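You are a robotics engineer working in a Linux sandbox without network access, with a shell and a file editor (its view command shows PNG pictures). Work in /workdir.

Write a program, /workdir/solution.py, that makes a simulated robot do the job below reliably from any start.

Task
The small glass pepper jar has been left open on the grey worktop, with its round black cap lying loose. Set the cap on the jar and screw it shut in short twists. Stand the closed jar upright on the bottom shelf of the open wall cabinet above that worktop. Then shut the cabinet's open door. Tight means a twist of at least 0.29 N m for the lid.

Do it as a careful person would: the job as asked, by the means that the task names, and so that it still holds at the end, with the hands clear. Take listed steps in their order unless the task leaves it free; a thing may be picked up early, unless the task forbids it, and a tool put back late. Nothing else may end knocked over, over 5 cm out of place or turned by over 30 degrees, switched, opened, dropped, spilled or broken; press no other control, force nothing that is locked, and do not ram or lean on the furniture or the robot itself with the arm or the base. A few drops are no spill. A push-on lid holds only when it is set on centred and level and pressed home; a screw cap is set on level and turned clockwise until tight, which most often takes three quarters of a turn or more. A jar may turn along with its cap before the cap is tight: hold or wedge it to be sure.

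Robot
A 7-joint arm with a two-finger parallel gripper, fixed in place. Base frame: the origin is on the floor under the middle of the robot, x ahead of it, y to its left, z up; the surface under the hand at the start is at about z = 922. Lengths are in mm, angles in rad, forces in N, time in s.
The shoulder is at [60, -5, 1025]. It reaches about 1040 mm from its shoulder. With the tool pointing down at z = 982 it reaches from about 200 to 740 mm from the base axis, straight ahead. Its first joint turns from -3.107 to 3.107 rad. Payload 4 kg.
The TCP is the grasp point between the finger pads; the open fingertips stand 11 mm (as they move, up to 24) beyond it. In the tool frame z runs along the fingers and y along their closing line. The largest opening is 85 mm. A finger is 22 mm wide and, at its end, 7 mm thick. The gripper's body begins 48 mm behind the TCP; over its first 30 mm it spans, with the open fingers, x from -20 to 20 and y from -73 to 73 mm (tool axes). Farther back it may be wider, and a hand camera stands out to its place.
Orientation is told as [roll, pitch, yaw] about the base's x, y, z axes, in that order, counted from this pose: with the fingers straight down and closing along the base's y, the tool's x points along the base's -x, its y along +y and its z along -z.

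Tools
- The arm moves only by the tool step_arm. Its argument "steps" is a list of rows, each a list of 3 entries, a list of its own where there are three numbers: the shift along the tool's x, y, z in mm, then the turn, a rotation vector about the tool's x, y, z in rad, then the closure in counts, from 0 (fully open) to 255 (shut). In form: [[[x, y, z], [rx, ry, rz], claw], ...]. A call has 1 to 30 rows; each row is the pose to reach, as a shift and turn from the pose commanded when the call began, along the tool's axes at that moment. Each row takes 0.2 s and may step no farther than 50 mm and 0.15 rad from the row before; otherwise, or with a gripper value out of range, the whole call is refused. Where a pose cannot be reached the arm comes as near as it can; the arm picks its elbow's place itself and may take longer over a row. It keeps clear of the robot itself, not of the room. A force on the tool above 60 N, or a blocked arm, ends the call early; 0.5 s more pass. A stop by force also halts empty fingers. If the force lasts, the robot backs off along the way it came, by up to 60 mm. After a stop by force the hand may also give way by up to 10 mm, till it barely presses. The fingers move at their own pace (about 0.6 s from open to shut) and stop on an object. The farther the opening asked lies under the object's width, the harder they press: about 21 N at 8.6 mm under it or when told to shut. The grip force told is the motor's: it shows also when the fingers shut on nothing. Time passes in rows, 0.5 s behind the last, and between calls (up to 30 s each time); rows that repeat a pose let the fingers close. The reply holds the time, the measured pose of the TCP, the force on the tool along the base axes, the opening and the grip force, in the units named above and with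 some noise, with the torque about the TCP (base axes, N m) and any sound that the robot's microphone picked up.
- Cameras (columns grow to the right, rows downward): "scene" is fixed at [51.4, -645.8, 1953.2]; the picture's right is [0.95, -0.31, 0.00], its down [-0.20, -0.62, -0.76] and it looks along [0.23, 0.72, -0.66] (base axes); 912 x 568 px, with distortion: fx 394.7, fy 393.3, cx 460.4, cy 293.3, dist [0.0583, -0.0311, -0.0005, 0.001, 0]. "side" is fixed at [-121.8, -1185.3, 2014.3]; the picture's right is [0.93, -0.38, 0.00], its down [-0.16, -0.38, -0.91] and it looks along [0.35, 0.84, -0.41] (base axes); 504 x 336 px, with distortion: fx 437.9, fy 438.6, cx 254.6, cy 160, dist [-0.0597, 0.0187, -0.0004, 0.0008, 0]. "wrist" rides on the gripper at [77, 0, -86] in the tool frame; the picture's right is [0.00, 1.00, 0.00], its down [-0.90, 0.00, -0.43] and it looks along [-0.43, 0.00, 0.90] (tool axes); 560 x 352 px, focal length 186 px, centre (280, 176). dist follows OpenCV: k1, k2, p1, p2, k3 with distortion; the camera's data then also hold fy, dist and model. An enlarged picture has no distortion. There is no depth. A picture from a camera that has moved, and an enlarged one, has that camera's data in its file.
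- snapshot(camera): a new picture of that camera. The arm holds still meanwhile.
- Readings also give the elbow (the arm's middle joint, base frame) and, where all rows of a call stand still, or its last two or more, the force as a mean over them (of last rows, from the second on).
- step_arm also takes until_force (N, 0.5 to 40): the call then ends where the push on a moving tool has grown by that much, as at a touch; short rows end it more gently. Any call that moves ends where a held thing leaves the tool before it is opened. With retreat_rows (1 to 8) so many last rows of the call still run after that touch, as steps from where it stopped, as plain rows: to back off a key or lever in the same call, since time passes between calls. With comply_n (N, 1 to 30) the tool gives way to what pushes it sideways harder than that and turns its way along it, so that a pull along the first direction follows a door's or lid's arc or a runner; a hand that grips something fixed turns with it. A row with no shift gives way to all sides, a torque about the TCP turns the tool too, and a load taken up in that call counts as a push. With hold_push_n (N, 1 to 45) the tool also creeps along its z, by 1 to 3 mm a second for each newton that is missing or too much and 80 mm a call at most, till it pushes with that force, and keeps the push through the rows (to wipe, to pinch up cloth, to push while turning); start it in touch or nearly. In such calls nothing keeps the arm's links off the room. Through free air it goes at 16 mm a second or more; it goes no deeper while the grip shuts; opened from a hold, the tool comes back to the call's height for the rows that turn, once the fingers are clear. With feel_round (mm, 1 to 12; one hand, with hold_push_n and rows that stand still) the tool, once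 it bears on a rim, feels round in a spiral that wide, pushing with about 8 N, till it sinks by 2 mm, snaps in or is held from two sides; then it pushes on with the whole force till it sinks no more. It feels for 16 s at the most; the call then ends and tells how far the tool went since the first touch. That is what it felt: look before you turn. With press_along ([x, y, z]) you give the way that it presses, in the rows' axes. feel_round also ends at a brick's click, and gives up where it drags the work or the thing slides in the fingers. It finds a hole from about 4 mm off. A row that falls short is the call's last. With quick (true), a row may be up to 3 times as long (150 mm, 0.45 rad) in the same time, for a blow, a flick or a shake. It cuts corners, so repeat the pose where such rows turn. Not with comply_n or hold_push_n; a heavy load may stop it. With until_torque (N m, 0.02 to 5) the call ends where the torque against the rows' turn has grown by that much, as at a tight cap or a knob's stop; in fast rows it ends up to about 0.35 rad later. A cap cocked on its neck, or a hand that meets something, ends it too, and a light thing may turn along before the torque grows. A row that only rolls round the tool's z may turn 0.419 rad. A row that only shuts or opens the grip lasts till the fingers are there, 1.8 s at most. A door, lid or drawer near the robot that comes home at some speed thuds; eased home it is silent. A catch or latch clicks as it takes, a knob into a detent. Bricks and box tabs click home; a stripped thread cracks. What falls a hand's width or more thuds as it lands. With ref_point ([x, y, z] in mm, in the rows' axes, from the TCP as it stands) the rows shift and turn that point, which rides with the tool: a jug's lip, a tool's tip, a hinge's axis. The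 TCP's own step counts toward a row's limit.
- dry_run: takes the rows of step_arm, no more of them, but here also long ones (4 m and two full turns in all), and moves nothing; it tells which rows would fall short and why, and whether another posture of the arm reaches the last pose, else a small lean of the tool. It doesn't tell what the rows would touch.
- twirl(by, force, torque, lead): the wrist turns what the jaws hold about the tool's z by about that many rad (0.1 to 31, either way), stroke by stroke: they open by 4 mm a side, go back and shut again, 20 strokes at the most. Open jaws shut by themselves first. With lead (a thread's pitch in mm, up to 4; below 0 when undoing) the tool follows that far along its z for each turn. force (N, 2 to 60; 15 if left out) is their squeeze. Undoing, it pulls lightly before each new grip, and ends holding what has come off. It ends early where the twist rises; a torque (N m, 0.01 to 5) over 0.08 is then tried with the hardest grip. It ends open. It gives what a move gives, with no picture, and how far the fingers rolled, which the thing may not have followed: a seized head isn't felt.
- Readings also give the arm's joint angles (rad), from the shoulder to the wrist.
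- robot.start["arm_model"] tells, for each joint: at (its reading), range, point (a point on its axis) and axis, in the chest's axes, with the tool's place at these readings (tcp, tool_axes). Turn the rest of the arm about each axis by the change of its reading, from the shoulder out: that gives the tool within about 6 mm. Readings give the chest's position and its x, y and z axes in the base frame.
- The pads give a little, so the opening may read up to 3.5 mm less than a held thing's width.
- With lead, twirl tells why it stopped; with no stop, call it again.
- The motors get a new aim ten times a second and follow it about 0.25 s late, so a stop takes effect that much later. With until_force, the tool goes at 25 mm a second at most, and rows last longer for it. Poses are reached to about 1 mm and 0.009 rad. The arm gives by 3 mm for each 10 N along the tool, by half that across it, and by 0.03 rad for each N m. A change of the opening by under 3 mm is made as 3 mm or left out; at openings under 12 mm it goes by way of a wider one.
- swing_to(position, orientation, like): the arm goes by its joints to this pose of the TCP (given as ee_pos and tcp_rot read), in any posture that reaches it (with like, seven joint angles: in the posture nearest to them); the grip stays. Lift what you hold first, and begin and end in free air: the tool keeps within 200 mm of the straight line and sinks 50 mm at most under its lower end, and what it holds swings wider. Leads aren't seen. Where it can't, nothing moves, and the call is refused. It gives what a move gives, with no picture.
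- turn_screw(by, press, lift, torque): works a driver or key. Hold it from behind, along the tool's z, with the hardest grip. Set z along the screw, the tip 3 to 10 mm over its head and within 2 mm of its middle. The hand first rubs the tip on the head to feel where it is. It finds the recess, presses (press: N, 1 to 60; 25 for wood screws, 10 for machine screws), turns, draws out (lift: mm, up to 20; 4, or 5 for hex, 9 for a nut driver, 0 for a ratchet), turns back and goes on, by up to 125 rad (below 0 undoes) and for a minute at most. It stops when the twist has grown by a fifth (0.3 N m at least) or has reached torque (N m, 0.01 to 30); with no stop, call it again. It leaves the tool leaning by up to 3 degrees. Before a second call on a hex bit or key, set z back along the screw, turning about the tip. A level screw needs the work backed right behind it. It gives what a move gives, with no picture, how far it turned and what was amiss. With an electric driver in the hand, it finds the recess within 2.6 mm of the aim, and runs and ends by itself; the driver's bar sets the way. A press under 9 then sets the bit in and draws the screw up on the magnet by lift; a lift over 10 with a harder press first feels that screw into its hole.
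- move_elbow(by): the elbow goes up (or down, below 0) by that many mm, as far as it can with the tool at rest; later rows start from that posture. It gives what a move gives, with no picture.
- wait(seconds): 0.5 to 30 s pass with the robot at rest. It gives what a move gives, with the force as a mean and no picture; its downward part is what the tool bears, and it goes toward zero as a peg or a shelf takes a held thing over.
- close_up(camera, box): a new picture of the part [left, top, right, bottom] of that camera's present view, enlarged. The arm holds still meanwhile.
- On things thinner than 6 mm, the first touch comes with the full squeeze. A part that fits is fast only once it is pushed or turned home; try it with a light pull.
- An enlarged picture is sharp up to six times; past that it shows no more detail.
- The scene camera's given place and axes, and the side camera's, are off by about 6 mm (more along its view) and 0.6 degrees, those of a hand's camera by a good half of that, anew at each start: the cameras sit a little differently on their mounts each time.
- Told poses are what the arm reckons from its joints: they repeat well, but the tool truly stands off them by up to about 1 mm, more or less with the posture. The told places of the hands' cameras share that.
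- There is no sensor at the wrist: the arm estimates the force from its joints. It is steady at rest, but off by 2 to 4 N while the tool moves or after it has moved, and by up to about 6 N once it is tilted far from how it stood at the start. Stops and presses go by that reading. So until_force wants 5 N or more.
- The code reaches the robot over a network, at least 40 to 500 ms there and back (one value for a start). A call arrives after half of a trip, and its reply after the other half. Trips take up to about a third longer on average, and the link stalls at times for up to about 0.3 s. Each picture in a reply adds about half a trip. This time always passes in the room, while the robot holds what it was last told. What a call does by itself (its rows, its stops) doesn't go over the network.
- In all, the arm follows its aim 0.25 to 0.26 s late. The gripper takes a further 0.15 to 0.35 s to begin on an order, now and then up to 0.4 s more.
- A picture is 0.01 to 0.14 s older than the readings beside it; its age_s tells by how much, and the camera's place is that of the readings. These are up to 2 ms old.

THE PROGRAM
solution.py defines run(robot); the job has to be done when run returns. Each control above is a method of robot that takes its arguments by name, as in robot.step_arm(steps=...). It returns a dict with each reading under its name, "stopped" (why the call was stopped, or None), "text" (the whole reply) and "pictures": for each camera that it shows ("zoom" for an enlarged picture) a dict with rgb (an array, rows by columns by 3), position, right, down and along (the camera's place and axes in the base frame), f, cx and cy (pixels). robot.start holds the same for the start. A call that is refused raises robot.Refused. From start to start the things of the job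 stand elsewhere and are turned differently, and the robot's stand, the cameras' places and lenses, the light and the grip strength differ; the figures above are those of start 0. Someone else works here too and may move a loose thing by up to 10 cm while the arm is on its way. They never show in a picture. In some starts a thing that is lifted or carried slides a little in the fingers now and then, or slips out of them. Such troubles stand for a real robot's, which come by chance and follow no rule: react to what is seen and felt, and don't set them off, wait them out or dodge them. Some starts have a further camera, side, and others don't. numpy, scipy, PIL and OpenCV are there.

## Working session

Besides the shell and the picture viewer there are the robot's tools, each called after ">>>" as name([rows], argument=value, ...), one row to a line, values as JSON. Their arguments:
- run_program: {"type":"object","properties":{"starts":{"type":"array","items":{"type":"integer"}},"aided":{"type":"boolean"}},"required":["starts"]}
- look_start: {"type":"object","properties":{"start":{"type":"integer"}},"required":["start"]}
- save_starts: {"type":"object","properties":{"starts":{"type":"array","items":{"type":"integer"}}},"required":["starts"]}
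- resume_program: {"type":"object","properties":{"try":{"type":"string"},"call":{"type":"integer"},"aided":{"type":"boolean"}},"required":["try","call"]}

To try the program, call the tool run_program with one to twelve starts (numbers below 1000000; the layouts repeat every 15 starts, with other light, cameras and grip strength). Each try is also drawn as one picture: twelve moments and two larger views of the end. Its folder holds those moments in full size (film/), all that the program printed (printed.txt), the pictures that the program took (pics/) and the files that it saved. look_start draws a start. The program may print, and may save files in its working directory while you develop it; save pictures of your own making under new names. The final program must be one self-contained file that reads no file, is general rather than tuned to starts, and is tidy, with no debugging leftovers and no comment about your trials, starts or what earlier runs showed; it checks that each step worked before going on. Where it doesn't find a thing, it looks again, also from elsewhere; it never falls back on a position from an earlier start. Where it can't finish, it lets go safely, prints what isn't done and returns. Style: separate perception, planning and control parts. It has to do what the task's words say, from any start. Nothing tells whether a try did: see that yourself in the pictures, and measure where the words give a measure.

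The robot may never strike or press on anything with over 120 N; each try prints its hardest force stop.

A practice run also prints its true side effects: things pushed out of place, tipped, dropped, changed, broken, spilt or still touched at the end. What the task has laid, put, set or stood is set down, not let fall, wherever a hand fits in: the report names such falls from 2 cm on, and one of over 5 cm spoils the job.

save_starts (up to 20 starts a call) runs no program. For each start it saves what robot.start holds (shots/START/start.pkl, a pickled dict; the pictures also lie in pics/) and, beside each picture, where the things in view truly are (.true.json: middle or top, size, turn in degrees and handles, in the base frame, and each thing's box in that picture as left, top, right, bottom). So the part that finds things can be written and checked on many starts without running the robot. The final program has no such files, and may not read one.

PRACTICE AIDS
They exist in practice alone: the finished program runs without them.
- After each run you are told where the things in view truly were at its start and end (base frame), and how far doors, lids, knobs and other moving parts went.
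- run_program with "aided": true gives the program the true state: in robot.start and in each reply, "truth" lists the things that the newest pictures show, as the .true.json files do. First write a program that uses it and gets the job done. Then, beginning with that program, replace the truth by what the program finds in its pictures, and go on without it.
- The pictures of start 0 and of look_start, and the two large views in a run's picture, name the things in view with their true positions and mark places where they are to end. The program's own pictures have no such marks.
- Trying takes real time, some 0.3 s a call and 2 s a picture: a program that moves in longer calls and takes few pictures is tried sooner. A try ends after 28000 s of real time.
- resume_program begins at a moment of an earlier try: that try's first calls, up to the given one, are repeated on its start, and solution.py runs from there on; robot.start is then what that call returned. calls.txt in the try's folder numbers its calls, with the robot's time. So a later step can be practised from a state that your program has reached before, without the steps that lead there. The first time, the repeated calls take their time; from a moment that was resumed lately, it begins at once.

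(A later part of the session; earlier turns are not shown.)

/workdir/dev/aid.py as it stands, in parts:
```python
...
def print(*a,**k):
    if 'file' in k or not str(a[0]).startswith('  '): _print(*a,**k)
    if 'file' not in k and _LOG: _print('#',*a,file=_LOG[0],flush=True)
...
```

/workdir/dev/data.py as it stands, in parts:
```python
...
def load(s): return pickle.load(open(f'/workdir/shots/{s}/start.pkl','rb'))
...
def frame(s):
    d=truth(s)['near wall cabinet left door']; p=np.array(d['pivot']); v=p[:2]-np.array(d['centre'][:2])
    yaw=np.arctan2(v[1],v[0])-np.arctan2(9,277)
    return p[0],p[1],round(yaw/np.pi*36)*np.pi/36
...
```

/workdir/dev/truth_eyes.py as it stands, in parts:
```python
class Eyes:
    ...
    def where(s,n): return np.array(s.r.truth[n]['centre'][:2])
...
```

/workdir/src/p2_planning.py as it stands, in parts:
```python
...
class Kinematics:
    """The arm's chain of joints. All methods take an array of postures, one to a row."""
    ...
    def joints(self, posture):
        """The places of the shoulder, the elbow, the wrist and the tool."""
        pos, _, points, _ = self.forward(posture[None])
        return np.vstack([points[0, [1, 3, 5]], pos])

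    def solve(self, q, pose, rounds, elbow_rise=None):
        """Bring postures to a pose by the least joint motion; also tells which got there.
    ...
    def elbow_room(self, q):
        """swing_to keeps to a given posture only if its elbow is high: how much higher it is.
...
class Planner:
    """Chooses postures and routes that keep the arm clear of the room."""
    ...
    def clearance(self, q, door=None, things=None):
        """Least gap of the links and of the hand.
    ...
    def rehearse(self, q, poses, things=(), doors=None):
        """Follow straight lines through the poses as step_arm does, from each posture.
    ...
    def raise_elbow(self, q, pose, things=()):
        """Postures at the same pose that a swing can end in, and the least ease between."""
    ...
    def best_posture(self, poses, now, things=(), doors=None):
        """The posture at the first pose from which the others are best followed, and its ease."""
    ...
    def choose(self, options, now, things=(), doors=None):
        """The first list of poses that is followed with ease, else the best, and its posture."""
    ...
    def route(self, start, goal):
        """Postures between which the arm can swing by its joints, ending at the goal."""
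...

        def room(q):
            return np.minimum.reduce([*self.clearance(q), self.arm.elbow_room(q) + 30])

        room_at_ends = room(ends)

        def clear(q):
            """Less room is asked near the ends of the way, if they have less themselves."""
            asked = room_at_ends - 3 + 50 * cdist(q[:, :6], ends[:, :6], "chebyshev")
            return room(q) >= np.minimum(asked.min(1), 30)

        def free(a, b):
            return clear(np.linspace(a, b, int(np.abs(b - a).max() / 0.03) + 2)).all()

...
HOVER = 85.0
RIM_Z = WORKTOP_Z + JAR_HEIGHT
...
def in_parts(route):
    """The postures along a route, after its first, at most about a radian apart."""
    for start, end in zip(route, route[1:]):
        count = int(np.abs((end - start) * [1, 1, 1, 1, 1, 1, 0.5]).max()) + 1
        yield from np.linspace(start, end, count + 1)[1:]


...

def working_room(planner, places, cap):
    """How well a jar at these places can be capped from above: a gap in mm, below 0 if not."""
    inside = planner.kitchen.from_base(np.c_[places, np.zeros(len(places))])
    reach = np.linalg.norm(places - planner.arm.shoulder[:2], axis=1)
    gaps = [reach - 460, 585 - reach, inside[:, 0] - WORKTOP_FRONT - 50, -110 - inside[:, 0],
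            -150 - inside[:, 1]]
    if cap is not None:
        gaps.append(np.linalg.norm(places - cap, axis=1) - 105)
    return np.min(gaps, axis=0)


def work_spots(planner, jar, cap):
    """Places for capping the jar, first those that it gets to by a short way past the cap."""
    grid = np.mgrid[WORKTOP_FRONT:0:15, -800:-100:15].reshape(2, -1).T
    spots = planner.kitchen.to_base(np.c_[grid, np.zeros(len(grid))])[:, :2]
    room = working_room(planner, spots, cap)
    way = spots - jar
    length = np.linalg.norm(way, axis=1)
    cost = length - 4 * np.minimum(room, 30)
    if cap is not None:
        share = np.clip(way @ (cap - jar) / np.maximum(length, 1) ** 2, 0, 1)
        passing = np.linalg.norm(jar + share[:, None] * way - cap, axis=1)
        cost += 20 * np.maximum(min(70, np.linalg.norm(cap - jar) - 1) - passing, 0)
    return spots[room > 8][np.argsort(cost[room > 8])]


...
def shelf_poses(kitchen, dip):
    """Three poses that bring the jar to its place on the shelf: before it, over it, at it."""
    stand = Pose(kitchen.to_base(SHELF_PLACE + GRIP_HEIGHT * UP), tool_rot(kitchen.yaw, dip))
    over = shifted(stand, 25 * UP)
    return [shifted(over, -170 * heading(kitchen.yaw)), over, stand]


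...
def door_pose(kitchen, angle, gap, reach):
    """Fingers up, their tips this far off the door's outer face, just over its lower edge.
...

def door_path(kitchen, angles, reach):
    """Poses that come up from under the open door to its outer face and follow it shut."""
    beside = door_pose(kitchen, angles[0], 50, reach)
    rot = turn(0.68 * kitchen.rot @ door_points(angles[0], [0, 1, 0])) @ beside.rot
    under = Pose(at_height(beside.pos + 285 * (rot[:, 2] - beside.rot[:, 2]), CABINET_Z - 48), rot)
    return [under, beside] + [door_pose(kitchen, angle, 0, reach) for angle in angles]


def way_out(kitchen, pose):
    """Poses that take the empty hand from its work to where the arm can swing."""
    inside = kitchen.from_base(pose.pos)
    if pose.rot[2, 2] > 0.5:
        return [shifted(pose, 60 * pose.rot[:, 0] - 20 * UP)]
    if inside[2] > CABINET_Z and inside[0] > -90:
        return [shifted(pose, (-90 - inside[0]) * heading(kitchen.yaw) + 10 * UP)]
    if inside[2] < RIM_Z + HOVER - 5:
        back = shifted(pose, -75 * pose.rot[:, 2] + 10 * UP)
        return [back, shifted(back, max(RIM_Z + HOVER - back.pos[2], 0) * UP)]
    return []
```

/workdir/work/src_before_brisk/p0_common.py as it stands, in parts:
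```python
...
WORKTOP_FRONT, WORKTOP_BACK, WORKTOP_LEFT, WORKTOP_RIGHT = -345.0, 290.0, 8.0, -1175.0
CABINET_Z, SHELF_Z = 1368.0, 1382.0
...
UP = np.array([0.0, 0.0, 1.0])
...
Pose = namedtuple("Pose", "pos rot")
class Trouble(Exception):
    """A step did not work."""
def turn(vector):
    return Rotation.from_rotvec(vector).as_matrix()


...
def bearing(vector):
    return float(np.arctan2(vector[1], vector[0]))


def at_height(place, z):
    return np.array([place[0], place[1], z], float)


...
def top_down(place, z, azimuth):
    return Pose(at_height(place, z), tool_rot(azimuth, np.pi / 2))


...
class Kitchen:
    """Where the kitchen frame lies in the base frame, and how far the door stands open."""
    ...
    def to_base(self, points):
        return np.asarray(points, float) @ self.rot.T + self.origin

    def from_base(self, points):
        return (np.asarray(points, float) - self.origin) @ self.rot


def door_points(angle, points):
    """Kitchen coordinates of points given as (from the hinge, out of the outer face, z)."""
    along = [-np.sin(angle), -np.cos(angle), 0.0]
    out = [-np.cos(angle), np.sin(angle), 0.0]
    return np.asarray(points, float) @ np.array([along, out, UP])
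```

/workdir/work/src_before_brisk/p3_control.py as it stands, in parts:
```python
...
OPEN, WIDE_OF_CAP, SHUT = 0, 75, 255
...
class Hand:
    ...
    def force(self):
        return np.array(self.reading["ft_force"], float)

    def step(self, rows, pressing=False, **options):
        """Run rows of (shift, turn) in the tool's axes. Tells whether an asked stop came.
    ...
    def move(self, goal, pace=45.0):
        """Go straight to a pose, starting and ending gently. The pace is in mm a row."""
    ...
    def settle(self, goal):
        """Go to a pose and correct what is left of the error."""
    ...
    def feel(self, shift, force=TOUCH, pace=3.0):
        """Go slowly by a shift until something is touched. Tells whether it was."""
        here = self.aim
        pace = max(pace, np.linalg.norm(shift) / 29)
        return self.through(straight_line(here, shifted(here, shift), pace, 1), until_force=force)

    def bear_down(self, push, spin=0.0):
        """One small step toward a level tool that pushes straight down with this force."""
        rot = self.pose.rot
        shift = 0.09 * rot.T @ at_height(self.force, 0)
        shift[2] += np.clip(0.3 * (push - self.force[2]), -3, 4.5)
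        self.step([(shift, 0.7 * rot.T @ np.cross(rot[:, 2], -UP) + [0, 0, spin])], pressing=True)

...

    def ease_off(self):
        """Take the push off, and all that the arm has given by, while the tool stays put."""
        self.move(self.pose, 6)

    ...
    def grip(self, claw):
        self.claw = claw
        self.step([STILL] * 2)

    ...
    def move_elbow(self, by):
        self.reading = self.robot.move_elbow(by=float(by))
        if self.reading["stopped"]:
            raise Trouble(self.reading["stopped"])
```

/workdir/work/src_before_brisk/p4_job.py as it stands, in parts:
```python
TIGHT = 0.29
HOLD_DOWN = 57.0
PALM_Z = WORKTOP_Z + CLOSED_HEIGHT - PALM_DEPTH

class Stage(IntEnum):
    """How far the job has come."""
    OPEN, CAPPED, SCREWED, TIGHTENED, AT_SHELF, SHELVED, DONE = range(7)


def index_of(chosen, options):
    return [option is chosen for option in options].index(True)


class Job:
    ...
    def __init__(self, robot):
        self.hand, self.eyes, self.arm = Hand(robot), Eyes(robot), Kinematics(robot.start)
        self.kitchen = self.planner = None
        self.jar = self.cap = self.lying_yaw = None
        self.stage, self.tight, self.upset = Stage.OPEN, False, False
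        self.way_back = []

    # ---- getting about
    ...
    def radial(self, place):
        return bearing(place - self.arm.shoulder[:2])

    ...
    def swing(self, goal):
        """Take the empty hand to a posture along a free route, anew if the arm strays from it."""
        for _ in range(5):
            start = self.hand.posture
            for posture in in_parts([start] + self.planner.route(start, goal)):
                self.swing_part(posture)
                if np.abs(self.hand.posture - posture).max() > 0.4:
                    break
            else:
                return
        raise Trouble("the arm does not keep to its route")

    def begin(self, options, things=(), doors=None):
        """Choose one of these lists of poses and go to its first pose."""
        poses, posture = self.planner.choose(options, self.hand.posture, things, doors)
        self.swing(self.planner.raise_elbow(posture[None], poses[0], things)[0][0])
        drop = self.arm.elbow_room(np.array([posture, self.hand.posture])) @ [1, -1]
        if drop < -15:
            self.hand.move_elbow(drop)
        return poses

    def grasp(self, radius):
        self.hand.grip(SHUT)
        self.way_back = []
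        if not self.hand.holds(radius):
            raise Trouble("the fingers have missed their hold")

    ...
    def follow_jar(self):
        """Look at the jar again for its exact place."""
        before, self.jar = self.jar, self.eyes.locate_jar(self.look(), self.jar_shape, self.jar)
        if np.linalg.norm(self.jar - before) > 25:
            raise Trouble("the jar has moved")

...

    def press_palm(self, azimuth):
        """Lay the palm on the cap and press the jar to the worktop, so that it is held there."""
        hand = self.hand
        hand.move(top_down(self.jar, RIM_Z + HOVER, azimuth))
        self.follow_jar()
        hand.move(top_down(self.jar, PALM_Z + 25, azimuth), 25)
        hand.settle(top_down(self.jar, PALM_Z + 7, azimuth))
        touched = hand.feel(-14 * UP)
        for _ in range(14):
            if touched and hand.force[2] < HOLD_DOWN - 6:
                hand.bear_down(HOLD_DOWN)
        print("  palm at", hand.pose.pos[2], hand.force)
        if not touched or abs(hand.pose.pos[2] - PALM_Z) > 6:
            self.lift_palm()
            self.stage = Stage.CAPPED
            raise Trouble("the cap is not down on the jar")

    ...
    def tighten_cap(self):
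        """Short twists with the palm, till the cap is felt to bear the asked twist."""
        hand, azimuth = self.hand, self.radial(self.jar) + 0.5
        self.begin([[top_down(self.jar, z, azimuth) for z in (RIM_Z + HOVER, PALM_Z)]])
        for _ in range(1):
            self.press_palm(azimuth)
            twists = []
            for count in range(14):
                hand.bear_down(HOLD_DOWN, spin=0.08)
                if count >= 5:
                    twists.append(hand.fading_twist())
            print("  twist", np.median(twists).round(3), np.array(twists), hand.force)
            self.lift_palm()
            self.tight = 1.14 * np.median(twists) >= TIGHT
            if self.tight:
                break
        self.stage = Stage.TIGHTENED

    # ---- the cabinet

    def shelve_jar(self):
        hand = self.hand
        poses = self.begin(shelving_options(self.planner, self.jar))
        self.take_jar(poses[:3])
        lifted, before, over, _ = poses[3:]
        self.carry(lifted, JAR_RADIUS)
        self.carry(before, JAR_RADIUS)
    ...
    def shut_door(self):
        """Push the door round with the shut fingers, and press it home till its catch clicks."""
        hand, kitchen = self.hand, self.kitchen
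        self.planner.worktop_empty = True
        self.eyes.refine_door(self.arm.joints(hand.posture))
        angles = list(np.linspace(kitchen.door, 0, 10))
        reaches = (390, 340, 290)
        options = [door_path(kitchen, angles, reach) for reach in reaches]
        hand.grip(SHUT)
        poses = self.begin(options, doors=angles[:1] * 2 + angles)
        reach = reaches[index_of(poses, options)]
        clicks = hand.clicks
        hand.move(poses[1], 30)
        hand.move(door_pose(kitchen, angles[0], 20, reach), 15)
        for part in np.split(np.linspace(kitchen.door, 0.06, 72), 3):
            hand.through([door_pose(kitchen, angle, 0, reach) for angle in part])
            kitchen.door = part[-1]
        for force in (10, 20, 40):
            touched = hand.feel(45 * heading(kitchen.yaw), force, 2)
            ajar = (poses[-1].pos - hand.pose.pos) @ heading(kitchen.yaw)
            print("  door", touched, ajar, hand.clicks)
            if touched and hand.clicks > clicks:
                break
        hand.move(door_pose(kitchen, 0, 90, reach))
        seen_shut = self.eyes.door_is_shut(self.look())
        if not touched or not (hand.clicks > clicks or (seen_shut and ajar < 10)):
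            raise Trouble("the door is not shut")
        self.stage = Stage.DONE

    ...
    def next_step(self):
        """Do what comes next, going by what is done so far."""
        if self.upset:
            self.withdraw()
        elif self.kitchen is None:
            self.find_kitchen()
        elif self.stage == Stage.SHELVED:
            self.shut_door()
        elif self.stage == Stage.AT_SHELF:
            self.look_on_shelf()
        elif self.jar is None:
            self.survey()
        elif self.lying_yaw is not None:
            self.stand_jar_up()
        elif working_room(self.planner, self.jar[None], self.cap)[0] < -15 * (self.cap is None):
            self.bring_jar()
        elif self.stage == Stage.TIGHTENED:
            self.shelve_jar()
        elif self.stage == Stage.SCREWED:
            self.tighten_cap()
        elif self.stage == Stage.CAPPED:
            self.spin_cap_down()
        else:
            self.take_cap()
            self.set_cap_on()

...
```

```bash
cd /workdir && python3 - <<'E'
def sub(p,old,new):
    s=open(p).read(); assert s.count(old)==1,(p,old,s.count(old)); open(p,'w').write(s.replace(old,new))
def between_(p,a,b,new):
    s=open(p).read(); i=s.index(a); j=s.index(b,i); open(p,'w').write(s[:i]+new+s[j:])
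P='src/p2_planning.py'; C='src/p3_control.py'; J='src/p4_job.py'
between_(P,"        def room(q):\n","        def free(a, b):",'''        def room(q):
            return np.array([np.minimum(*self.clearance(q)), self.arm.elbow_room(q) + 30])

        room_at_ends = room(ends)[:, None]

        def clear(q):
            """Less room is asked near the ends of the way, if they have less themselves."""
            asked = room_at_ends - 3 + 50 * cdist(q[:, :6], ends[:, :6], "chebyshev")
            return (room(q) >= np.minimum(asked.min(2), 30)).all(0)

''')
between_(P,"def working_room(","def work_spots(",'''def working_room(planner, places, cap):
    """How well a jar at these places can be capped from above: a gap in mm, below 0 if not.

    The elbow, about midway to the jar, needs room to sway toward the open door during a twist.
    """
    x, y, _ = planner.kitchen.from_base(np.c_[places, np.zeros(len(places))]).T
    shoulder_y = planner.kitchen.from_base(planner.arm.shoulder)[1]
    reach = np.linalg.norm(places - planner.arm.shoulder[:2], axis=1)
    gaps = [reach - 460, 585 - reach, x - WORKTOP_FRONT - 50, -110 - x, -150 - y,
            -530 - shoulder_y - y]
    if cap is not None:
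        gaps.append(np.linalg.norm(places - cap, axis=1) - 105)
    return np.min(gaps, axis=0)


''')
between_(P,"def door_path(","def way_out(",'''def door_path(kitchen, angles, reach, from_inside):
    """Poses that come up from under the open door to its outer face and follow it shut.

    From inside, they begin over the worktop, so that the arm passes the door in a straight move.
    """
    beside = door_pose(kitchen, angles[0], 50, reach)
    rot = turn(0.68 * kitchen.rot @ door_points(angles[0], [0, 1, 0])) @ beside.rot
    under = Pose(at_height(beside.pos + 285 * (rot[:, 2] - beside.rot[:, 2]), CABINET_Z - 48), rot)
    inside = Pose(kitchen.to_base([-60, -400, CABINET_Z - 58]), turn(-0.8 * UP) @ rot)
    return ([inside if from_inside else under, under, beside]
            + [door_pose(kitchen, angle, 0, reach) for angle in angles])


''')
between_(C,"    def bear_down(","    def ease_off(",'''    def bear_down(self, push):
        """Bring the tool, step by step, to stand level and push straight down with this force."""
        for _ in range(20):
            if abs(self.force[2] - push) < 1.5:
                return
            rot = self.pose.rot
            shift = 0.09 * rot.T @ at_height(self.force, 0)
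            shift[2] += np.clip(0.3 * (push - self.force[2]), -3, 4.5)
            self.step([(shift, 0.7 * rot.T @ np.cross(rot[:, 2], -UP))], pressing=True)

    def twist(self, angle, rows, **options):
        """Roll the tool about its z, keeping up its push. Tells whether an asked stop came."""
        return self.step([(np.zeros(3), angle * k / rows * UP) for k in range(1, rows + 1)],
                         pressing=True, **options)

''')
sub(J,"HOLD_DOWN = 57.0\n","TWISTING_PUSH, TESTING_PUSH = 48.0, 55.5\n")
sub(J,"OPEN, CAPPED, SCREWED, TIGHTENED, AT_SHELF, SHELVED, DONE = range(7)","OPEN, CAPPED, SCREWED, TIGHTENED, TESTED, AT_SHELF, SHELVED, DONE = range(8)")
sub(J,"        self.stage, self.tight, self.upset = Stage.OPEN, False, False\n        self.way_back = []\n","        self.stage, self.tight, self.upset = Stage.OPEN, False, False\n        self.twists, self.way_back = 0, []\n")
sub(J,"posture).max() > 0.4:","posture).max() > 0.3:")
between_(J,"        drop = self.arm.elbow_room(","    def grasp(",'''        drop = self.arm.joints(posture)[1, 2] - self.arm.joints(self.hand.posture)[1, 2]
        if drop < -15:
            self.hand.move_elbow(drop)
        print("  begin", posture, self.hand.posture, round(drop))
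        return poses

''')
between_(J,"    def press_palm(","    # ---- the cabinet",'''    def press_palm(self, push):
        """Lay the palm on the cap and press the jar to the worktop, so that it is held there."""
        hand, azimuth = self.hand, self.radial(self.jar) + 0.5
        self.begin([[top_down(self.jar, z, azimuth) for z in (RIM_Z + HOVER, PALM_Z)]])
        self.follow_jar()
        hand.move(top_down(self.jar, PALM_Z + 25, azimuth), 25)
        hand.settle(top_down(self.jar, PALM_Z + 7, azimuth))
        touched = hand.feel(-14 * UP)
        if touched:
            hand.bear_down(push)
        print("  palm at", hand.pose.pos[2], hand.force)
        if not touched or abs(hand.pose.pos[2] - PALM_Z) > 6:
            self.lift_palm()
            self.stage = Stage.CAPPED
            raise Trouble("the cap is not down on the jar")

    def lift_palm(self):
        hand = self.hand
        hand.ease_off()
        hand.move(Pose(at_height(hand.pose.pos, RIM_Z + HOVER), hand.pose.rot), 30)

    def tighten_cap(self):
        """A short, brisk twist with the palm. Such twists take the cap farther than slow ones."""
        self.press_palm(TWISTING_PUSH)
        self.twists += 1
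        self.hand.twist(1.2, rows=3)
        print("  twisted", self.hand.force)
        self.lift_palm()
        if self.twists >= 4:
            self.stage = Stage.TIGHTENED

    def test_cap(self):
        """Twist slowly to feel whether the cap bears the asked twist. If not, tighten it more."""
        self.press_palm(TESTING_PUSH)
        self.tight = self.hand.twist(0.45, rows=30, until_torque=TIGHT + 0.02)
        print("  tested", self.tight, self.hand.force)
        self.lift_palm()
        self.stage = Stage.TESTED if self.tight or self.twists >= 8 else Stage.SCREWED

''')
sub(J,'''        self.stage = Stage.TIGHTENED
        raise Trouble("the jar does not stand''','''        self.stage = Stage.TESTED
        raise Trouble("the jar does not stand''')
sub(J,'''        elif self.stage == Stage.TIGHTENED:
            self.shelve_jar()
''','''        elif self.stage == Stage.TESTED:
            self.shelve_jar()
        elif self.stage == Stage.TIGHTENED:
            self.test_cap()
''')
between_(J,"        reaches = (390, 340, 290)","        hand.move(door_pose(kitchen, angles[0], 20",'''        ways = [(reach, inside) for inside in (True, False) for reach in (390, 340, 290)]
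        options = [door_path(kitchen, angles, *way) for way in ways]
        hand.grip(SHUT)
        poses = self.begin(options, doors=angles[:1] * 3 + angles)
        reach, _ = ways[index_of(poses, options)]
        clicks = hand.clicks
        for pose in poses[1:3]:
            hand.move(pose, 30)
''')
E
bash dev/mk.sh dev
cat > dev/w7.py <<'E'
from lib import *
seen={}
for s in range(15): seen.setdefault(tuple(np.round(data.frame(s)[:2],-1)),s)
dq=np.array([0.44,0.14,0.95,0.01,-0.62,0.15,-0.78])
for s in seen.values():
    fr=data.frame(s); arm=Kinematics(data.load(s)); k=Kitchen(*fr); pl=Planner(arm,k)
    grid=np.mgrid[WORKTOP_FRONT:0:30,-800:-100:15].reshape(2,-1).T
    spots=k.to_base(np.c_[grid,np.zeros(len(grid))])[:,:2]; ok=working_room(pl,spots,None)>-15
    out=[]
    for x in np.unique(grid[ok,0]):
        i=np.where(ok&(grid[:,0]==x))[0][-1]; jar=spots[i]; az=bearing(jar-arm.shoulder[:2])+0.5
        q,e=pl.best_posture([top_down(jar,z,az) for z in (RIM_Z+HOVER,977)],np.array([-.4,.6,0,1,0,1.5,.5]))
        _,q=pl.rehearse(q[None],[top_down(jar,z,az) for z in (RIM_Z+HOVER,977)])
        q2,_=arm.solve(q+dq,top_down(jar,977,az-1.2),5); e2,q3=pl.rehearse(q2,[top_down(jar,z,az-1.2) for z in (977,RIM_Z+HOVER)])
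        out.append('%s e%.2f q3 %.1f gap %.0f/%.0f'%(grid[i],e,q[0,2],pl.clearance(q2,things=())[0][0],pl.clearance(q3,things=())[0][0]))
    print(s,ok.sum(),*out[::2],sep=' | ')
    pl.worktop_empty=True; angles=list(np.linspace(k.door,0,10)); now=np.array([-1.83,0.19,-1.92,1.39,0.3,0.45,-0.11])
    _,now=pl.rehearse(pl.best_posture(shelf_poses(k,0.2)[:1],now)[0][None],shelf_poses(k,0.2)[:1]); now=now[0]
    ways=[(r,i) for i in (True,False) for r in (390,340,290)]; O=[door_path(k,angles,*w) for w in ways]
    t=time.time(); P,q=pl.choose(O,now,doors=angles[:1]*3+angles); g=pl.raise_elbow(q[None],P[0])[0][0]; R=pl.route(now,g)
    print('   door',ways[index_of(P,O)],len(R),[k.from_base(arm.joints(x)[1]).round(0).tolist() for x in in_parts([now]+R)],round(time.time()-t,1))
E
python3 dev/w7.py
```

```text
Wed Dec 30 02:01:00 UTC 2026
0 | 130 | [-285. -485.] e1.00 q3 -0.0 gap 159/151 | [-225. -320.] e1.00 q3 -0.0 gap 79/94 | [-165. -275.] e1.00 q3 -0.1 gap 62/82 | [-105. -275.] e1.00 q3 -0.1 gap 71/75
   door (340, True) 2 [[-532.0, -402.0, 1392.0], [-439.0, -356.0, 1362.0], [-372.0, -260.0, 1326.0], [-354.0, -133.0, 1284.0]] 2.8
1 | 75 | [-285. -320.] e1.00 q3 -0.0 gap 51/63 | [-225. -320.] e1.00 q3 -0.1 gap 53/71 | [-165. -320.] e1.00 q3 -0.1 gap 69/96
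   door (390, True) 2 [[-587.0, -284.0, 1416.0], [-496.0, -268.0, 1377.0], [-419.0, -211.0, 1324.0], [-373.0, -122.0, 1259.0]] 2.2
2 | 148 | [-285. -605.] e1.00 q3 -0.0 gap 170/160 | [-225. -515.] e1.00 q3 -0.0 gap 156/142 | [-165. -230.] e1.00 q3 -0.0 gap 74/96 | [-105. -230.] e1.00 q3 -0.1 gap 70/75
   door (290, True) 3 [[-607.0, -369.0, 1439.0], [-538.0, -380.0, 1430.0], [-464.0, -335.0, 1416.0], [-400.0, -295.0, 1387.0], [-355.0, -229.0, 1349.0], [-337.0, -146.0, 1303.0]] 3.5
3 | 101 | [-285. -275.] e1.00 q3 -0.0 gap 65/85 | [-225. -275.] e1.00 q3 0.1 gap 42/67 | [-165. -275.] e1.00 q3 -0.0 gap 72/103
   door (390, True) 2 [[-599.0, -328.0, 1417.0], [-507.0, -306.0, 1376.0], [-433.0, -242.0, 1320.0], [-394.0, -148.0, 1251.0]] 2.2
4 | 200 | [-285. -560.] e1.00 q3 -0.0 gap 185/173 | [-225. -170.] e1.00 q3 -0.0 gap 76/97 | [-165. -170.] e1.00 q3 0.0 gap 71/97 | [-105. -200.] e0.65 q3 0.0 gap 94/75
   door (390, True) 2 [[-575.0, -378.0, 1431.0], [-484.0, -344.0, 1395.0], [-417.0, -273.0, 1341.0], [-389.0, -180.0, 1270.0]] 2.0
8 | 192 | [-285. -590.] e1.00 q3 -0.0 gap 161/152 | [-225. -170.] e1.00 q3 -0.1 gap 84/97 | [-165. -170.] e1.00 q3 -0.1 gap 75/97 | [-105. -170.] e0.84 q3 0.0 gap 79/75
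   door (290, True) 4 [[-633.0, -366.0, 1444.0], [-597.0, -340.0, 1440.0], [-495.0, -270.0, 1402.0], [-436.0, -244.0, 1363.0], [-378.0, -174.0, 1280.0]] 2.6
```

```bash
cd /workdir; wc -l src/*.py solution.py; cat dev/mk.sh; ls runs | tail -5
```

```text
   118 src/p0_common.py
    80 src/p1a_view.py
   101 src/p1b_kitchen.py
   134 src/p1c_things.py
   168 src/p1d_eyes.py
   443 src/p2_planning.py
   134 src/p3_control.py
   406 src/p4_job.py
  1620 solution.py
  3204 total
cd /workdir
case $1 in
dev) cat src/p[0-9]*.py dev/aid.py $2 > solution.py;;
final) cat src/p[0-9]*.py | grep -v '^ *print("  ' > solution.py;;
esac
python3 -c "import solution"; date
048_start311
049_start311
050_start311
051_start311
052_start311
```

```bash
cd /workdir; cat src/p0_common.py src/p4_job.py
```

```text
"""Cap the pepper jar, stand it in the wall cabinet and shut the cabinet's door.

The file has four parts: geometry, perception, planning and control. Lengths are in mm, angles
in rad. The furniture is described in a kitchen frame (origin under the hinge of the open door,
x into the cabinet, y to the left); where that frame lies, and where the jar and the cap are,
is found in the pictures.
"""
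from collections import namedtuple
from enum import IntEnum
from functools import cached_property

import cv2
import numpy as np
from scipy import ndimage, optimize
from scipy.sparse import csr_matrix
from scipy.sparse.csgraph import dijkstra
from scipy.spatial.distance import cdist
from scipy.spatial.transform import Rotation

# ======================================================================================
# Geometry
# ======================================================================================

WORKTOP_Z = 922.0
WORKTOP_FRONT, WORKTOP_BACK, WORKTOP_LEFT, WORKTOP_RIGHT = -345.0, 290.0, 8.0, -1175.0
CABINET_Z, SHELF_Z = 1368.0, 1382.0
SHELF_PLACE = np.array([100.0, -290.0, SHELF_Z])
DOOR_WIDTH, DOOR_THICKNESS, DOOR_TOP = 554.0, 18.0, 2128.0

JAR_RADIUS, JAR_HEIGHT = 21.5, 100.0
CAP_RADIUS, CAP_HEIGHT = 19.5, 18.0
CLOSED_HEIGHT = 104.0
PALM_DEPTH = 49.0
CAP_IN_HAND = np.array([0.0, 0.0, 24.0])

UP = np.array([0.0, 0.0, 1.0])
TOOL_AT_ZERO = np.diag([-1.0, 1.0, -1.0])

Pose = namedtuple("Pose", "pos rot")


class Trouble(Exception):
    """A step did not work."""


def turn(vector):
    return Rotation.from_rotvec(vector).as_matrix()


def turn_between(rot_a, rot_b):
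    """Rotation vector from one orientation to another, in the axes of the first."""
    return Rotation.from_matrix(rot_a.T @ rot_b).as_rotvec()


def heading(angle):
    return np.array([np.cos(angle), np.sin(angle), 0.0])


def bearing(vector):
    return float(np.arctan2(vector[1], vector[0]))


def at_height(place, z):
    return np.array([place[0], place[1], z], float)


def tool_rot(azimuth, dip):
    """Fingers toward the azimuth and dipped below level, closing sideways, camera on top."""
    ahead = heading(azimuth)
    z = np.cos(dip) * ahead - np.sin(dip) * UP
    x = np.sin(dip) * ahead + np.cos(dip) * UP
    return np.column_stack([x, np.cross(z, x), z])


def top_down(place, z, azimuth):
    return Pose(at_height(place, z), tool_rot(azimuth, np.pi / 2))


def shifted(pose, shift):
    return Pose(pose.pos + shift, pose.rot)


def between(start, goal, share):
    return Pose(start.pos + share * (goal.pos - start.pos),
                start.rot @ turn(share * turn_between(start.rot, goal.rot)))


def straight_line(start, goal, step, angle_step):
    """Evenly spaced poses after the start, up to the goal."""
    shift, spin = goal.pos - start.pos, turn_between(start.rot, goal.rot)
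    count = int(max(np.linalg.norm(shift) / step, np.linalg.norm(spin) / angle_step)) + 1
    return [between(start, goal, k / count) for k in range(1, count + 1)]


class Kitchen:
    """Where the kitchen frame lies in the base frame, and how far the door stands open."""

    def __init__(self, x, y, yaw, door=np.pi / 2):
        self.door = door
        self.place(x, y, yaw)

    def place(self, x, y, yaw):
        self.origin, self.yaw, self.rot = np.array([x, y, 0.0]), yaw, turn(yaw * UP)

    def to_base(self, points):
        return np.asarray(points, float) @ self.rot.T + self.origin

    def from_base(self, points):
        return (np.asarray(points, float) - self.origin) @ self.rot


def door_points(angle, points):
    """Kitchen coordinates of points given as (from the hinge, out of the outer face, z)."""
    along = [-np.sin(angle), -np.cos(angle), 0.0]
    out = [-np.cos(angle), np.sin(angle), 0.0]
    return np.asarray(points, float) @ np.array([along, out, UP])




TIGHT = 0.29
TWISTING_PUSH, TESTING_PUSH = 48.0, 55.5
PALM_Z = WORKTOP_Z + CLOSED_HEIGHT - PALM_DEPTH


class Stage(IntEnum):
    """How far the job has come."""
    OPEN, CAPPED, SCREWED, TIGHTENED, TESTED, AT_SHELF, SHELVED, DONE = range(8)


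def index_of(chosen, options):
    return [option is chosen for option in options].index(True)


class Job:
    """The steps of the job. Each raises Trouble if it finds that it did not work."""

    def __init__(self, robot):
        self.hand, self.eyes, self.arm = Hand(robot), Eyes(robot), Kinematics(robot.start)
        self.kitchen = self.planner = None
        self.jar = self.cap = self.lying_yaw = None
        self.stage, self.tight, self.upset = Stage.OPEN, False, False
        self.twists, self.way_back = 0, []

    # ---- getting about

    def look(self):
        return self.eyes.look(self.hand.width)

    def radial(self, place):
        return bearing(place - self.arm.shoulder[:2])

    def swing_part(self, goal, halvings=2):
        """One straight swing of the joints. If it is refused: its halves, and at last rows."""
        start = self.hand.posture
        try:
            self.hand.swing(goal, self.arm.pose(goal))
        except self.hand.robot.Refused:
            if halvings:
                self.swing_part((start + goal) / 2, halvings - 1)
                self.swing_part(goal, halvings - 1)
            else:
                self.hand.move(self.arm.pose(goal))

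    def swing(self, goal):
        """Take the empty hand to a posture along a free route, anew if the arm strays from it."""
        for _ in range(5):
            start = self.hand.posture
            for posture in in_parts([start] + self.planner.route(start, goal)):
                self.swing_part(posture)
                if np.abs(self.hand.posture - posture).max() > 0.3:
                    break
            else:
                return
        raise Trouble("the arm does not keep to its route")

    def begin(self, options, things=(), doors=None):
        """Choose one of these lists of poses and go to its first pose."""
        poses, posture = self.planner.choose(options, self.hand.posture, things, doors)
        self.swing(self.planner.raise_elbow(posture[None], poses[0], things)[0][0])
        drop = self.arm.joints(posture)[1, 2] - self.arm.joints(self.hand.posture)[1, 2]
        if drop < -15:
            self.hand.move_elbow(drop)
        print("  begin", posture, self.hand.posture, round(drop))
        return poses

    def grasp(self, radius):
        self.hand.grip(SHUT)
        self.way_back = []
        if not self.hand.holds(radius):
            raise Trouble("the fingers have missed their hold")

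    def carry(self, goal, radius, pace=30):
        """Move what is held, see that it is still there, and note the way back."""
        self.hand.move(goal, pace)
        if not self.hand.holds(radius):
            raise Trouble("what was held has slipped")
        self.way_back.append(goal)

    def withdraw(self):
        """Put back what is still held, let go, and back out to where the arm can swing."""
        hand = self.hand
        if hand.holds((CAP_RADIUS + JAR_RADIUS) / 2, leeway=5.0):
            while self.way_back:
                hand.move(self.way_back.pop(), 25)
            hand.set_down(hand.pose.pos[2] - WORKTOP_Z - 12)
        hand.grip(OPEN)
        for pose in way_out(self.kitchen, hand.pose) if self.kitchen else ():
            hand.move(pose, 25)
        self.upset = False

    # ---- finding things

    @property
    def jar_shape(self):
        return OPEN_JAR if self.stage == Stage.OPEN else CLOSED_JAR

    def find_kitchen(self):
        """Find the worktop and the cabinet, if need be with the hand's camera turned."""
        hand, first = self.hand, self.hand.pose
        for spin in (0, 0.9, -0.9):
            hand.move(Pose(first.pos, turn(spin * UP) @ first.rot))
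            self.kitchen = self.eyes.find_kitchen(self.look(), self.arm.joints(hand.posture))
            if self.kitchen:
                self.planner = Planner(self.arm, self.kitchen)
                return
        raise Trouble("the worktop and the cabinet were not found")

    def survey(self):
        """Find the jar and the loose cap, from one viewpoint after another."""
        jar = cap = None
        for y, dip in SURVEYS:
            poses = self.begin([[survey_pose(self.kitchen, y + aside, dip) for aside in (0, step)]
                                for step in (130, -130)])
            view = self.look()
            self.eyes.refine_kitchen(view)
            if self.stage == Stage.OPEN:
                self.eyes.refine_door(self.arm.joints(self.hand.posture))
                seen = self.eyes.spot(view, OPEN_JAR)
            else:
                self.hand.move(poses[1])
                seen, self.lying_yaw = self.eyes.spot_closed_jar([view, self.look()])
            jar = jar if seen is None else seen
            if cap is None and self.stage < Stage.SCREWED and self.lying_yaw is None:
                cap = self.eyes.spot(view, CAP, jar=jar)
                if cap is not None:
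                    self.stage = Stage.OPEN
                elif seen is not None and self.eyes.cap_on_jar(view, jar):
                    self.stage = Stage.CAPPED
            print("  survey", jar, cap, self.kitchen.origin, self.kitchen.yaw, self.stage)
            if jar is not None and (cap is not None or self.stage != Stage.OPEN):
                self.jar, self.cap = jar, cap
                return
        raise Trouble("the jar was not found" if jar is None else "the cap was not found")

    def follow_jar(self):
        """Look at the jar again for its exact place."""
        before, self.jar = self.jar, self.eyes.locate_jar(self.look(), self.jar_shape, self.jar)
        if np.linalg.norm(self.jar - before) > 25:
            raise Trouble("the jar has moved")

    # ---- the jar on the worktop

    def take_jar(self, approach):
        """Close in on the standing jar, looking before each move, and grip it by its side."""
        hand = self.hand
        seen = self.eyes.spot(self.look(), self.jar_shape, self.jar)
        if seen is not None and np.linalg.norm(seen - self.jar) > 25:
            raise Trouble("the jar has moved")
        hand.move(approach[1])
        self.follow_jar()
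        hand.move(Pose(at_height(self.jar, approach[2].pos[2]), approach[2].rot), 20)
        self.grasp(JAR_RADIUS)

    def leave_jar(self, depth, retreat):
        """Stand the held jar on the worktop and take the hand away."""
        self.hand.set_down(depth)
        self.jar = self.hand.pose.pos[:2]
        for pose in retreat:
            self.hand.move(pose, 25)

    def bring_jar(self):
        """Move the jar, just over the worktop, to where the arm can work on it from above."""
        things = [] if self.cap is None else [(self.cap, CAP_RADIUS, CAP_HEIGHT)]
        spots = work_spots(self.planner, self.jar, self.cap)
        poses = self.begin(carry_options(self.planner, self.jar, spots), things)
        self.take_jar(poses[:3])
        self.carry(shifted(self.hand.pose, 7 * UP), JAR_RADIUS, 5)
        self.carry(shifted(poses[3], 7 * UP), JAR_RADIUS, 20)
        self.leave_jar(25, poses[4:])

    def stand_jar_up(self):
        """Take the closed jar that has fallen over, and stand it on the worktop."""
        dips = (0.25, 0.12, 0.0)
        options = [lying_approach(self.jar, self.lying_yaw, dip) for dip in dips]
        dip = dips[index_of(self.begin(options), options)]
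        jar, yaw = self.eyes.locate_lying_jar(self.look(), self.jar)
        if np.linalg.norm(jar - self.jar) > 25 or np.cos(yaw - self.lying_yaw) < 0.9:
            raise Trouble("the jar has moved")
        _, grip, lifted = lying_approach(jar, yaw, dip)
        self.hand.move(shifted(grip, 50 * UP))
        self.hand.move(grip, 15)
        self.grasp(JAR_RADIUS)
        self.carry(lifted, JAR_RADIUS)
        poses = self.begin(standing_options(self.planner, work_spots(self.planner, jar, None), dip))
        self.way_back = []
        self.carry(poses[1], JAR_RADIUS)
        self.leave_jar(45, poses[3:])
        self.jar = self.lying_yaw = None

    # ---- the cap

    def take_cap(self):
        """Look at the cap from several sides on the way down to it, and grip it."""
        hand = self.hand
        top, grip = WORKTOP_Z + CAP_HEIGHT, WORKTOP_Z + CAP_IN_HAND[2]
        options = [[top_down(self.cap, z, self.radial(self.cap) + aside)
                    for z in (top + HOVER + 30, grip)] for aside in (0, 0.7, -0.7, 1.4, -1.4)]
        poses = self.begin(options, [(self.jar, JAR_RADIUS, JAR_HEIGHT)])
        azimuth, views = bearing(poses[0].rot[:, 0]), []
        calibration = [] if self.eyes.calibrated else [(HOVER, 1.5), (HOVER, -1.5)]
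        for height, aside in [(HOVER + 30, 0), *calibration, (45, 0)]:
            hand.move(top_down(self.cap, top + height, azimuth + aside))
            before, self.cap = self.cap, self.eyes.locate_cap(self.look(), self.cap, self.jar, views)
            if np.linalg.norm(self.cap - before) > 20:
                raise Trouble("the cap has moved")
        hand.claw = WIDE_OF_CAP
        hand.settle(top_down(self.cap, grip, azimuth))
        self.grasp(CAP_RADIUS)

    def set_cap_on(self):
        """Carry the cap over the neck, see how it has slid in the fingers, and hook it on."""
        hand = self.hand
        as_taken = self.eyes.cap_in_hand(self.look(), hand.pose)
        self.carry(Pose(at_height(self.cap, RIM_Z + 65), hand.pose.rot), CAP_RADIUS)
        for _ in range(4):
            azimuth = self.radial(self.jar) + 0.5
            over = top_down(self.jar - 10 * heading(azimuth)[:2], RIM_Z + HOVER, azimuth)
            self.carry(over, CAP_RADIUS)
            view = self.look()
            slide = (self.eyes.cap_in_hand(view, hand.pose) - as_taken) * [1, 0, 1]
            mouth = CAP_IN_HAND + slide * (np.linalg.norm(slide) > 2.5)
            before, self.jar = self.jar, self.eyes.locate_jar(view, OPEN_JAR, self.jar)
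            if np.linalg.norm(self.jar - before) > 15:
                if working_room(self.planner, self.jar[None], self.cap)[0] < -15:
                    raise Trouble("the jar has moved")
                continue
            poses = hooking_poses(self.jar, azimuth, mouth)
            hand.settle(poses[0])
            touched = hand.through(poses[1:], until_force=10) or hand.feel(-20 * UP, pace=2)
            print("  hook", touched, hand.pose.pos[2], mouth)
            if touched and hand.holds(CAP_RADIUS) and hand.pose.pos[2] - mouth[2] < RIM_Z - 7:
                self.stage, self.cap, self.way_back = Stage.CAPPED, None, []
                return
            hand.move(shifted(hand.pose, 25 * UP), 10)
        raise Trouble("the cap does not sit on the neck")

    def spin_cap_down(self):
        """Short twists with the fingers, with a light push, till the jar turns along."""
        hand = self.hand
        if hand.claw != SHUT:
            azimuth = self.radial(self.jar) + 0.55
            self.begin([[top_down(self.jar, z, azimuth) for z in (RIM_Z + HOVER, RIM_Z)]])
            self.follow_jar()
        azimuth = self.radial(self.jar) + 0.55
        for _ in range(5):
            if hand.claw != SHUT:
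                hand.claw = WIDE_OF_CAP
                hand.settle(top_down(self.jar, WORKTOP_Z + CLOSED_HEIGHT + 7, azimuth))
                self.grasp(CAP_RADIUS)
            twist = [(np.zeros(3), [0, 0, 0.14 * k]) for k in range(1, 9)]
            hand.step([STILL] * 2 + twist, hold_push_n=10)
            hand.grip(WIDE_OF_CAP)
        hand.claw, self.stage = OPEN, Stage.SCREWED
        hand.move(top_down(self.jar, RIM_Z + HOVER, azimuth))

    def press_palm(self, push):
        """Lay the palm on the cap and press the jar to the worktop, so that it is held there."""
        hand, azimuth = self.hand, self.radial(self.jar) + 0.5
        self.begin([[top_down(self.jar, z, azimuth) for z in (RIM_Z + HOVER, PALM_Z)]])
        self.follow_jar()
        hand.move(top_down(self.jar, PALM_Z + 25, azimuth), 25)
        hand.settle(top_down(self.jar, PALM_Z + 7, azimuth))
        touched = hand.feel(-14 * UP)
        if touched:
            hand.bear_down(push)
        print("  palm at", hand.pose.pos[2], hand.force)
        if not touched or abs(hand.pose.pos[2] - PALM_Z) > 6:
            self.lift_palm()
            self.stage = Stage.CAPPED
            raise Trouble("the cap is not down on the jar")

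    def lift_palm(self):
        hand = self.hand
        hand.ease_off()
        hand.move(Pose(at_height(hand.pose.pos, RIM_Z + HOVER), hand.pose.rot), 30)

    def tighten_cap(self):
        """A short, brisk twist with the palm. Such twists take the cap farther than slow ones."""
        self.press_palm(TWISTING_PUSH)
        self.twists += 1
        self.hand.twist(1.2, rows=3)
        print("  twisted", self.hand.force)
        self.lift_palm()
        if self.twists >= 4:
            self.stage = Stage.TIGHTENED

    def test_cap(self):
        """Twist slowly to feel whether the cap bears the asked twist. If not, tighten it more."""
        self.press_palm(TESTING_PUSH)
        self.tight = self.hand.twist(0.45, rows=30, until_torque=TIGHT + 0.02)
        print("  tested", self.tight, self.hand.force)
        self.lift_palm()
        self.stage = Stage.TESTED if self.tight or self.twists >= 8 else Stage.SCREWED

    # ---- the cabinet

    def shelve_jar(self):
        hand = self.hand
        poses = self.begin(shelving_options(self.planner, self.jar))
        self.take_jar(poses[:3])
        lifted, before, over, _ = poses[3:]
        self.carry(lifted, JAR_RADIUS)
        self.carry(before, JAR_RADIUS)
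        print("  at shelf", self.look() is None)
        self.stage = Stage.AT_SHELF
        self.carry(over, JAR_RADIUS)
        hand.set_down(45)
        hand.move(shifted(hand.pose, -90 * heading(self.kitchen.yaw)), 25)
        if self.eyes.jar_on_shelf(self.look()):
            self.stage = Stage.SHELVED
        self.withdraw()

    def look_on_shelf(self):
        """See whether the jar stands on the shelf. If not, it is sought on the worktop again."""
        for dip in (0.2, 0.0):
            self.begin([shelf_poses(self.kitchen, dip)[:1]])
            if self.eyes.jar_on_shelf(self.look()):
                self.stage = Stage.SHELVED
                return
        self.stage = Stage.TESTED
        raise Trouble("the jar does not stand on the shelf")

    def shut_door(self):
        """Push the door round with the shut fingers, and press it home till its catch clicks."""
        hand, kitchen = self.hand, self.kitchen
        self.planner.worktop_empty = True
        self.eyes.refine_door(self.arm.joints(hand.posture))
        angles = list(np.linspace(kitchen.door, 0, 10))
        ways = [(reach, inside) for inside in (True, False) for reach in (390, 340, 290)]
        options = [door_path(kitchen, angles, *way) for way in ways]
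        hand.grip(SHUT)
        poses = self.begin(options, doors=angles[:1] * 3 + angles)
        reach, _ = ways[index_of(poses, options)]
        clicks = hand.clicks
        for pose in poses[1:3]:
            hand.move(pose, 30)
        hand.move(door_pose(kitchen, angles[0], 20, reach), 15)
        for part in np.split(np.linspace(kitchen.door, 0.06, 72), 3):
            hand.through([door_pose(kitchen, angle, 0, reach) for angle in part])
            kitchen.door = part[-1]
        for force in (10, 20, 40):
            touched = hand.feel(45 * heading(kitchen.yaw), force, 2)
            ajar = (poses[-1].pos - hand.pose.pos) @ heading(kitchen.yaw)
            print("  door", touched, ajar, hand.clicks)
            if touched and hand.clicks > clicks:
                break
        hand.move(door_pose(kitchen, 0, 90, reach))
        seen_shut = self.eyes.door_is_shut(self.look())
        if not touched or not (hand.clicks > clicks or (seen_shut and ajar < 10)):
            raise Trouble("the door is not shut")
        self.stage = Stage.DONE

    # ---- the order of things

    def next_step(self):
        """Do what comes next, going by what is done so far."""
        if self.upset:
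            self.withdraw()
        elif self.kitchen is None:
            self.find_kitchen()
        elif self.stage == Stage.SHELVED:
            self.shut_door()
        elif self.stage == Stage.AT_SHELF:
            self.look_on_shelf()
        elif self.jar is None:
            self.survey()
        elif self.lying_yaw is not None:
            self.stand_jar_up()
        elif working_room(self.planner, self.jar[None], self.cap)[0] < -15 * (self.cap is None):
            self.bring_jar()
        elif self.stage == Stage.TESTED:
            self.shelve_jar()
        elif self.stage == Stage.TIGHTENED:
            self.test_cap()
        elif self.stage == Stage.SCREWED:
            self.tighten_cap()
        elif self.stage == Stage.CAPPED:
            self.spin_cap_down()
        else:
            self.take_cap()
            self.set_cap_on()

    def undone(self):
        """What is left of the job, in words."""
        parts = [(self.stage >= Stage.CAPPED, "the cap is not on the jar"),
                 (self.tight, f"the cap has not been felt to bear {TIGHT} N m"),
                 (self.stage >= Stage.SHELVED, "the jar is not on the shelf"),
                 (self.stage == Stage.DONE, "the door is not shut")]
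        return [words for done, words in parts if not done]


def run(robot):
    job, troubles = Job(robot), 0
    for _ in range(80):
        if job.stage == Stage.DONE or (troubles >= 10 and not job.upset) or troubles >= 14:
            break
        try:
            job.next_step()
        except (Trouble, robot.Refused) as trouble:
            print("Trouble:", trouble)
            job.upset, job.jar, troubles = True, None, troubles + 1
    undone = job.undone()
    print("Not done: " + "; ".join(undone) + "." if undone else "The job is done.")
```

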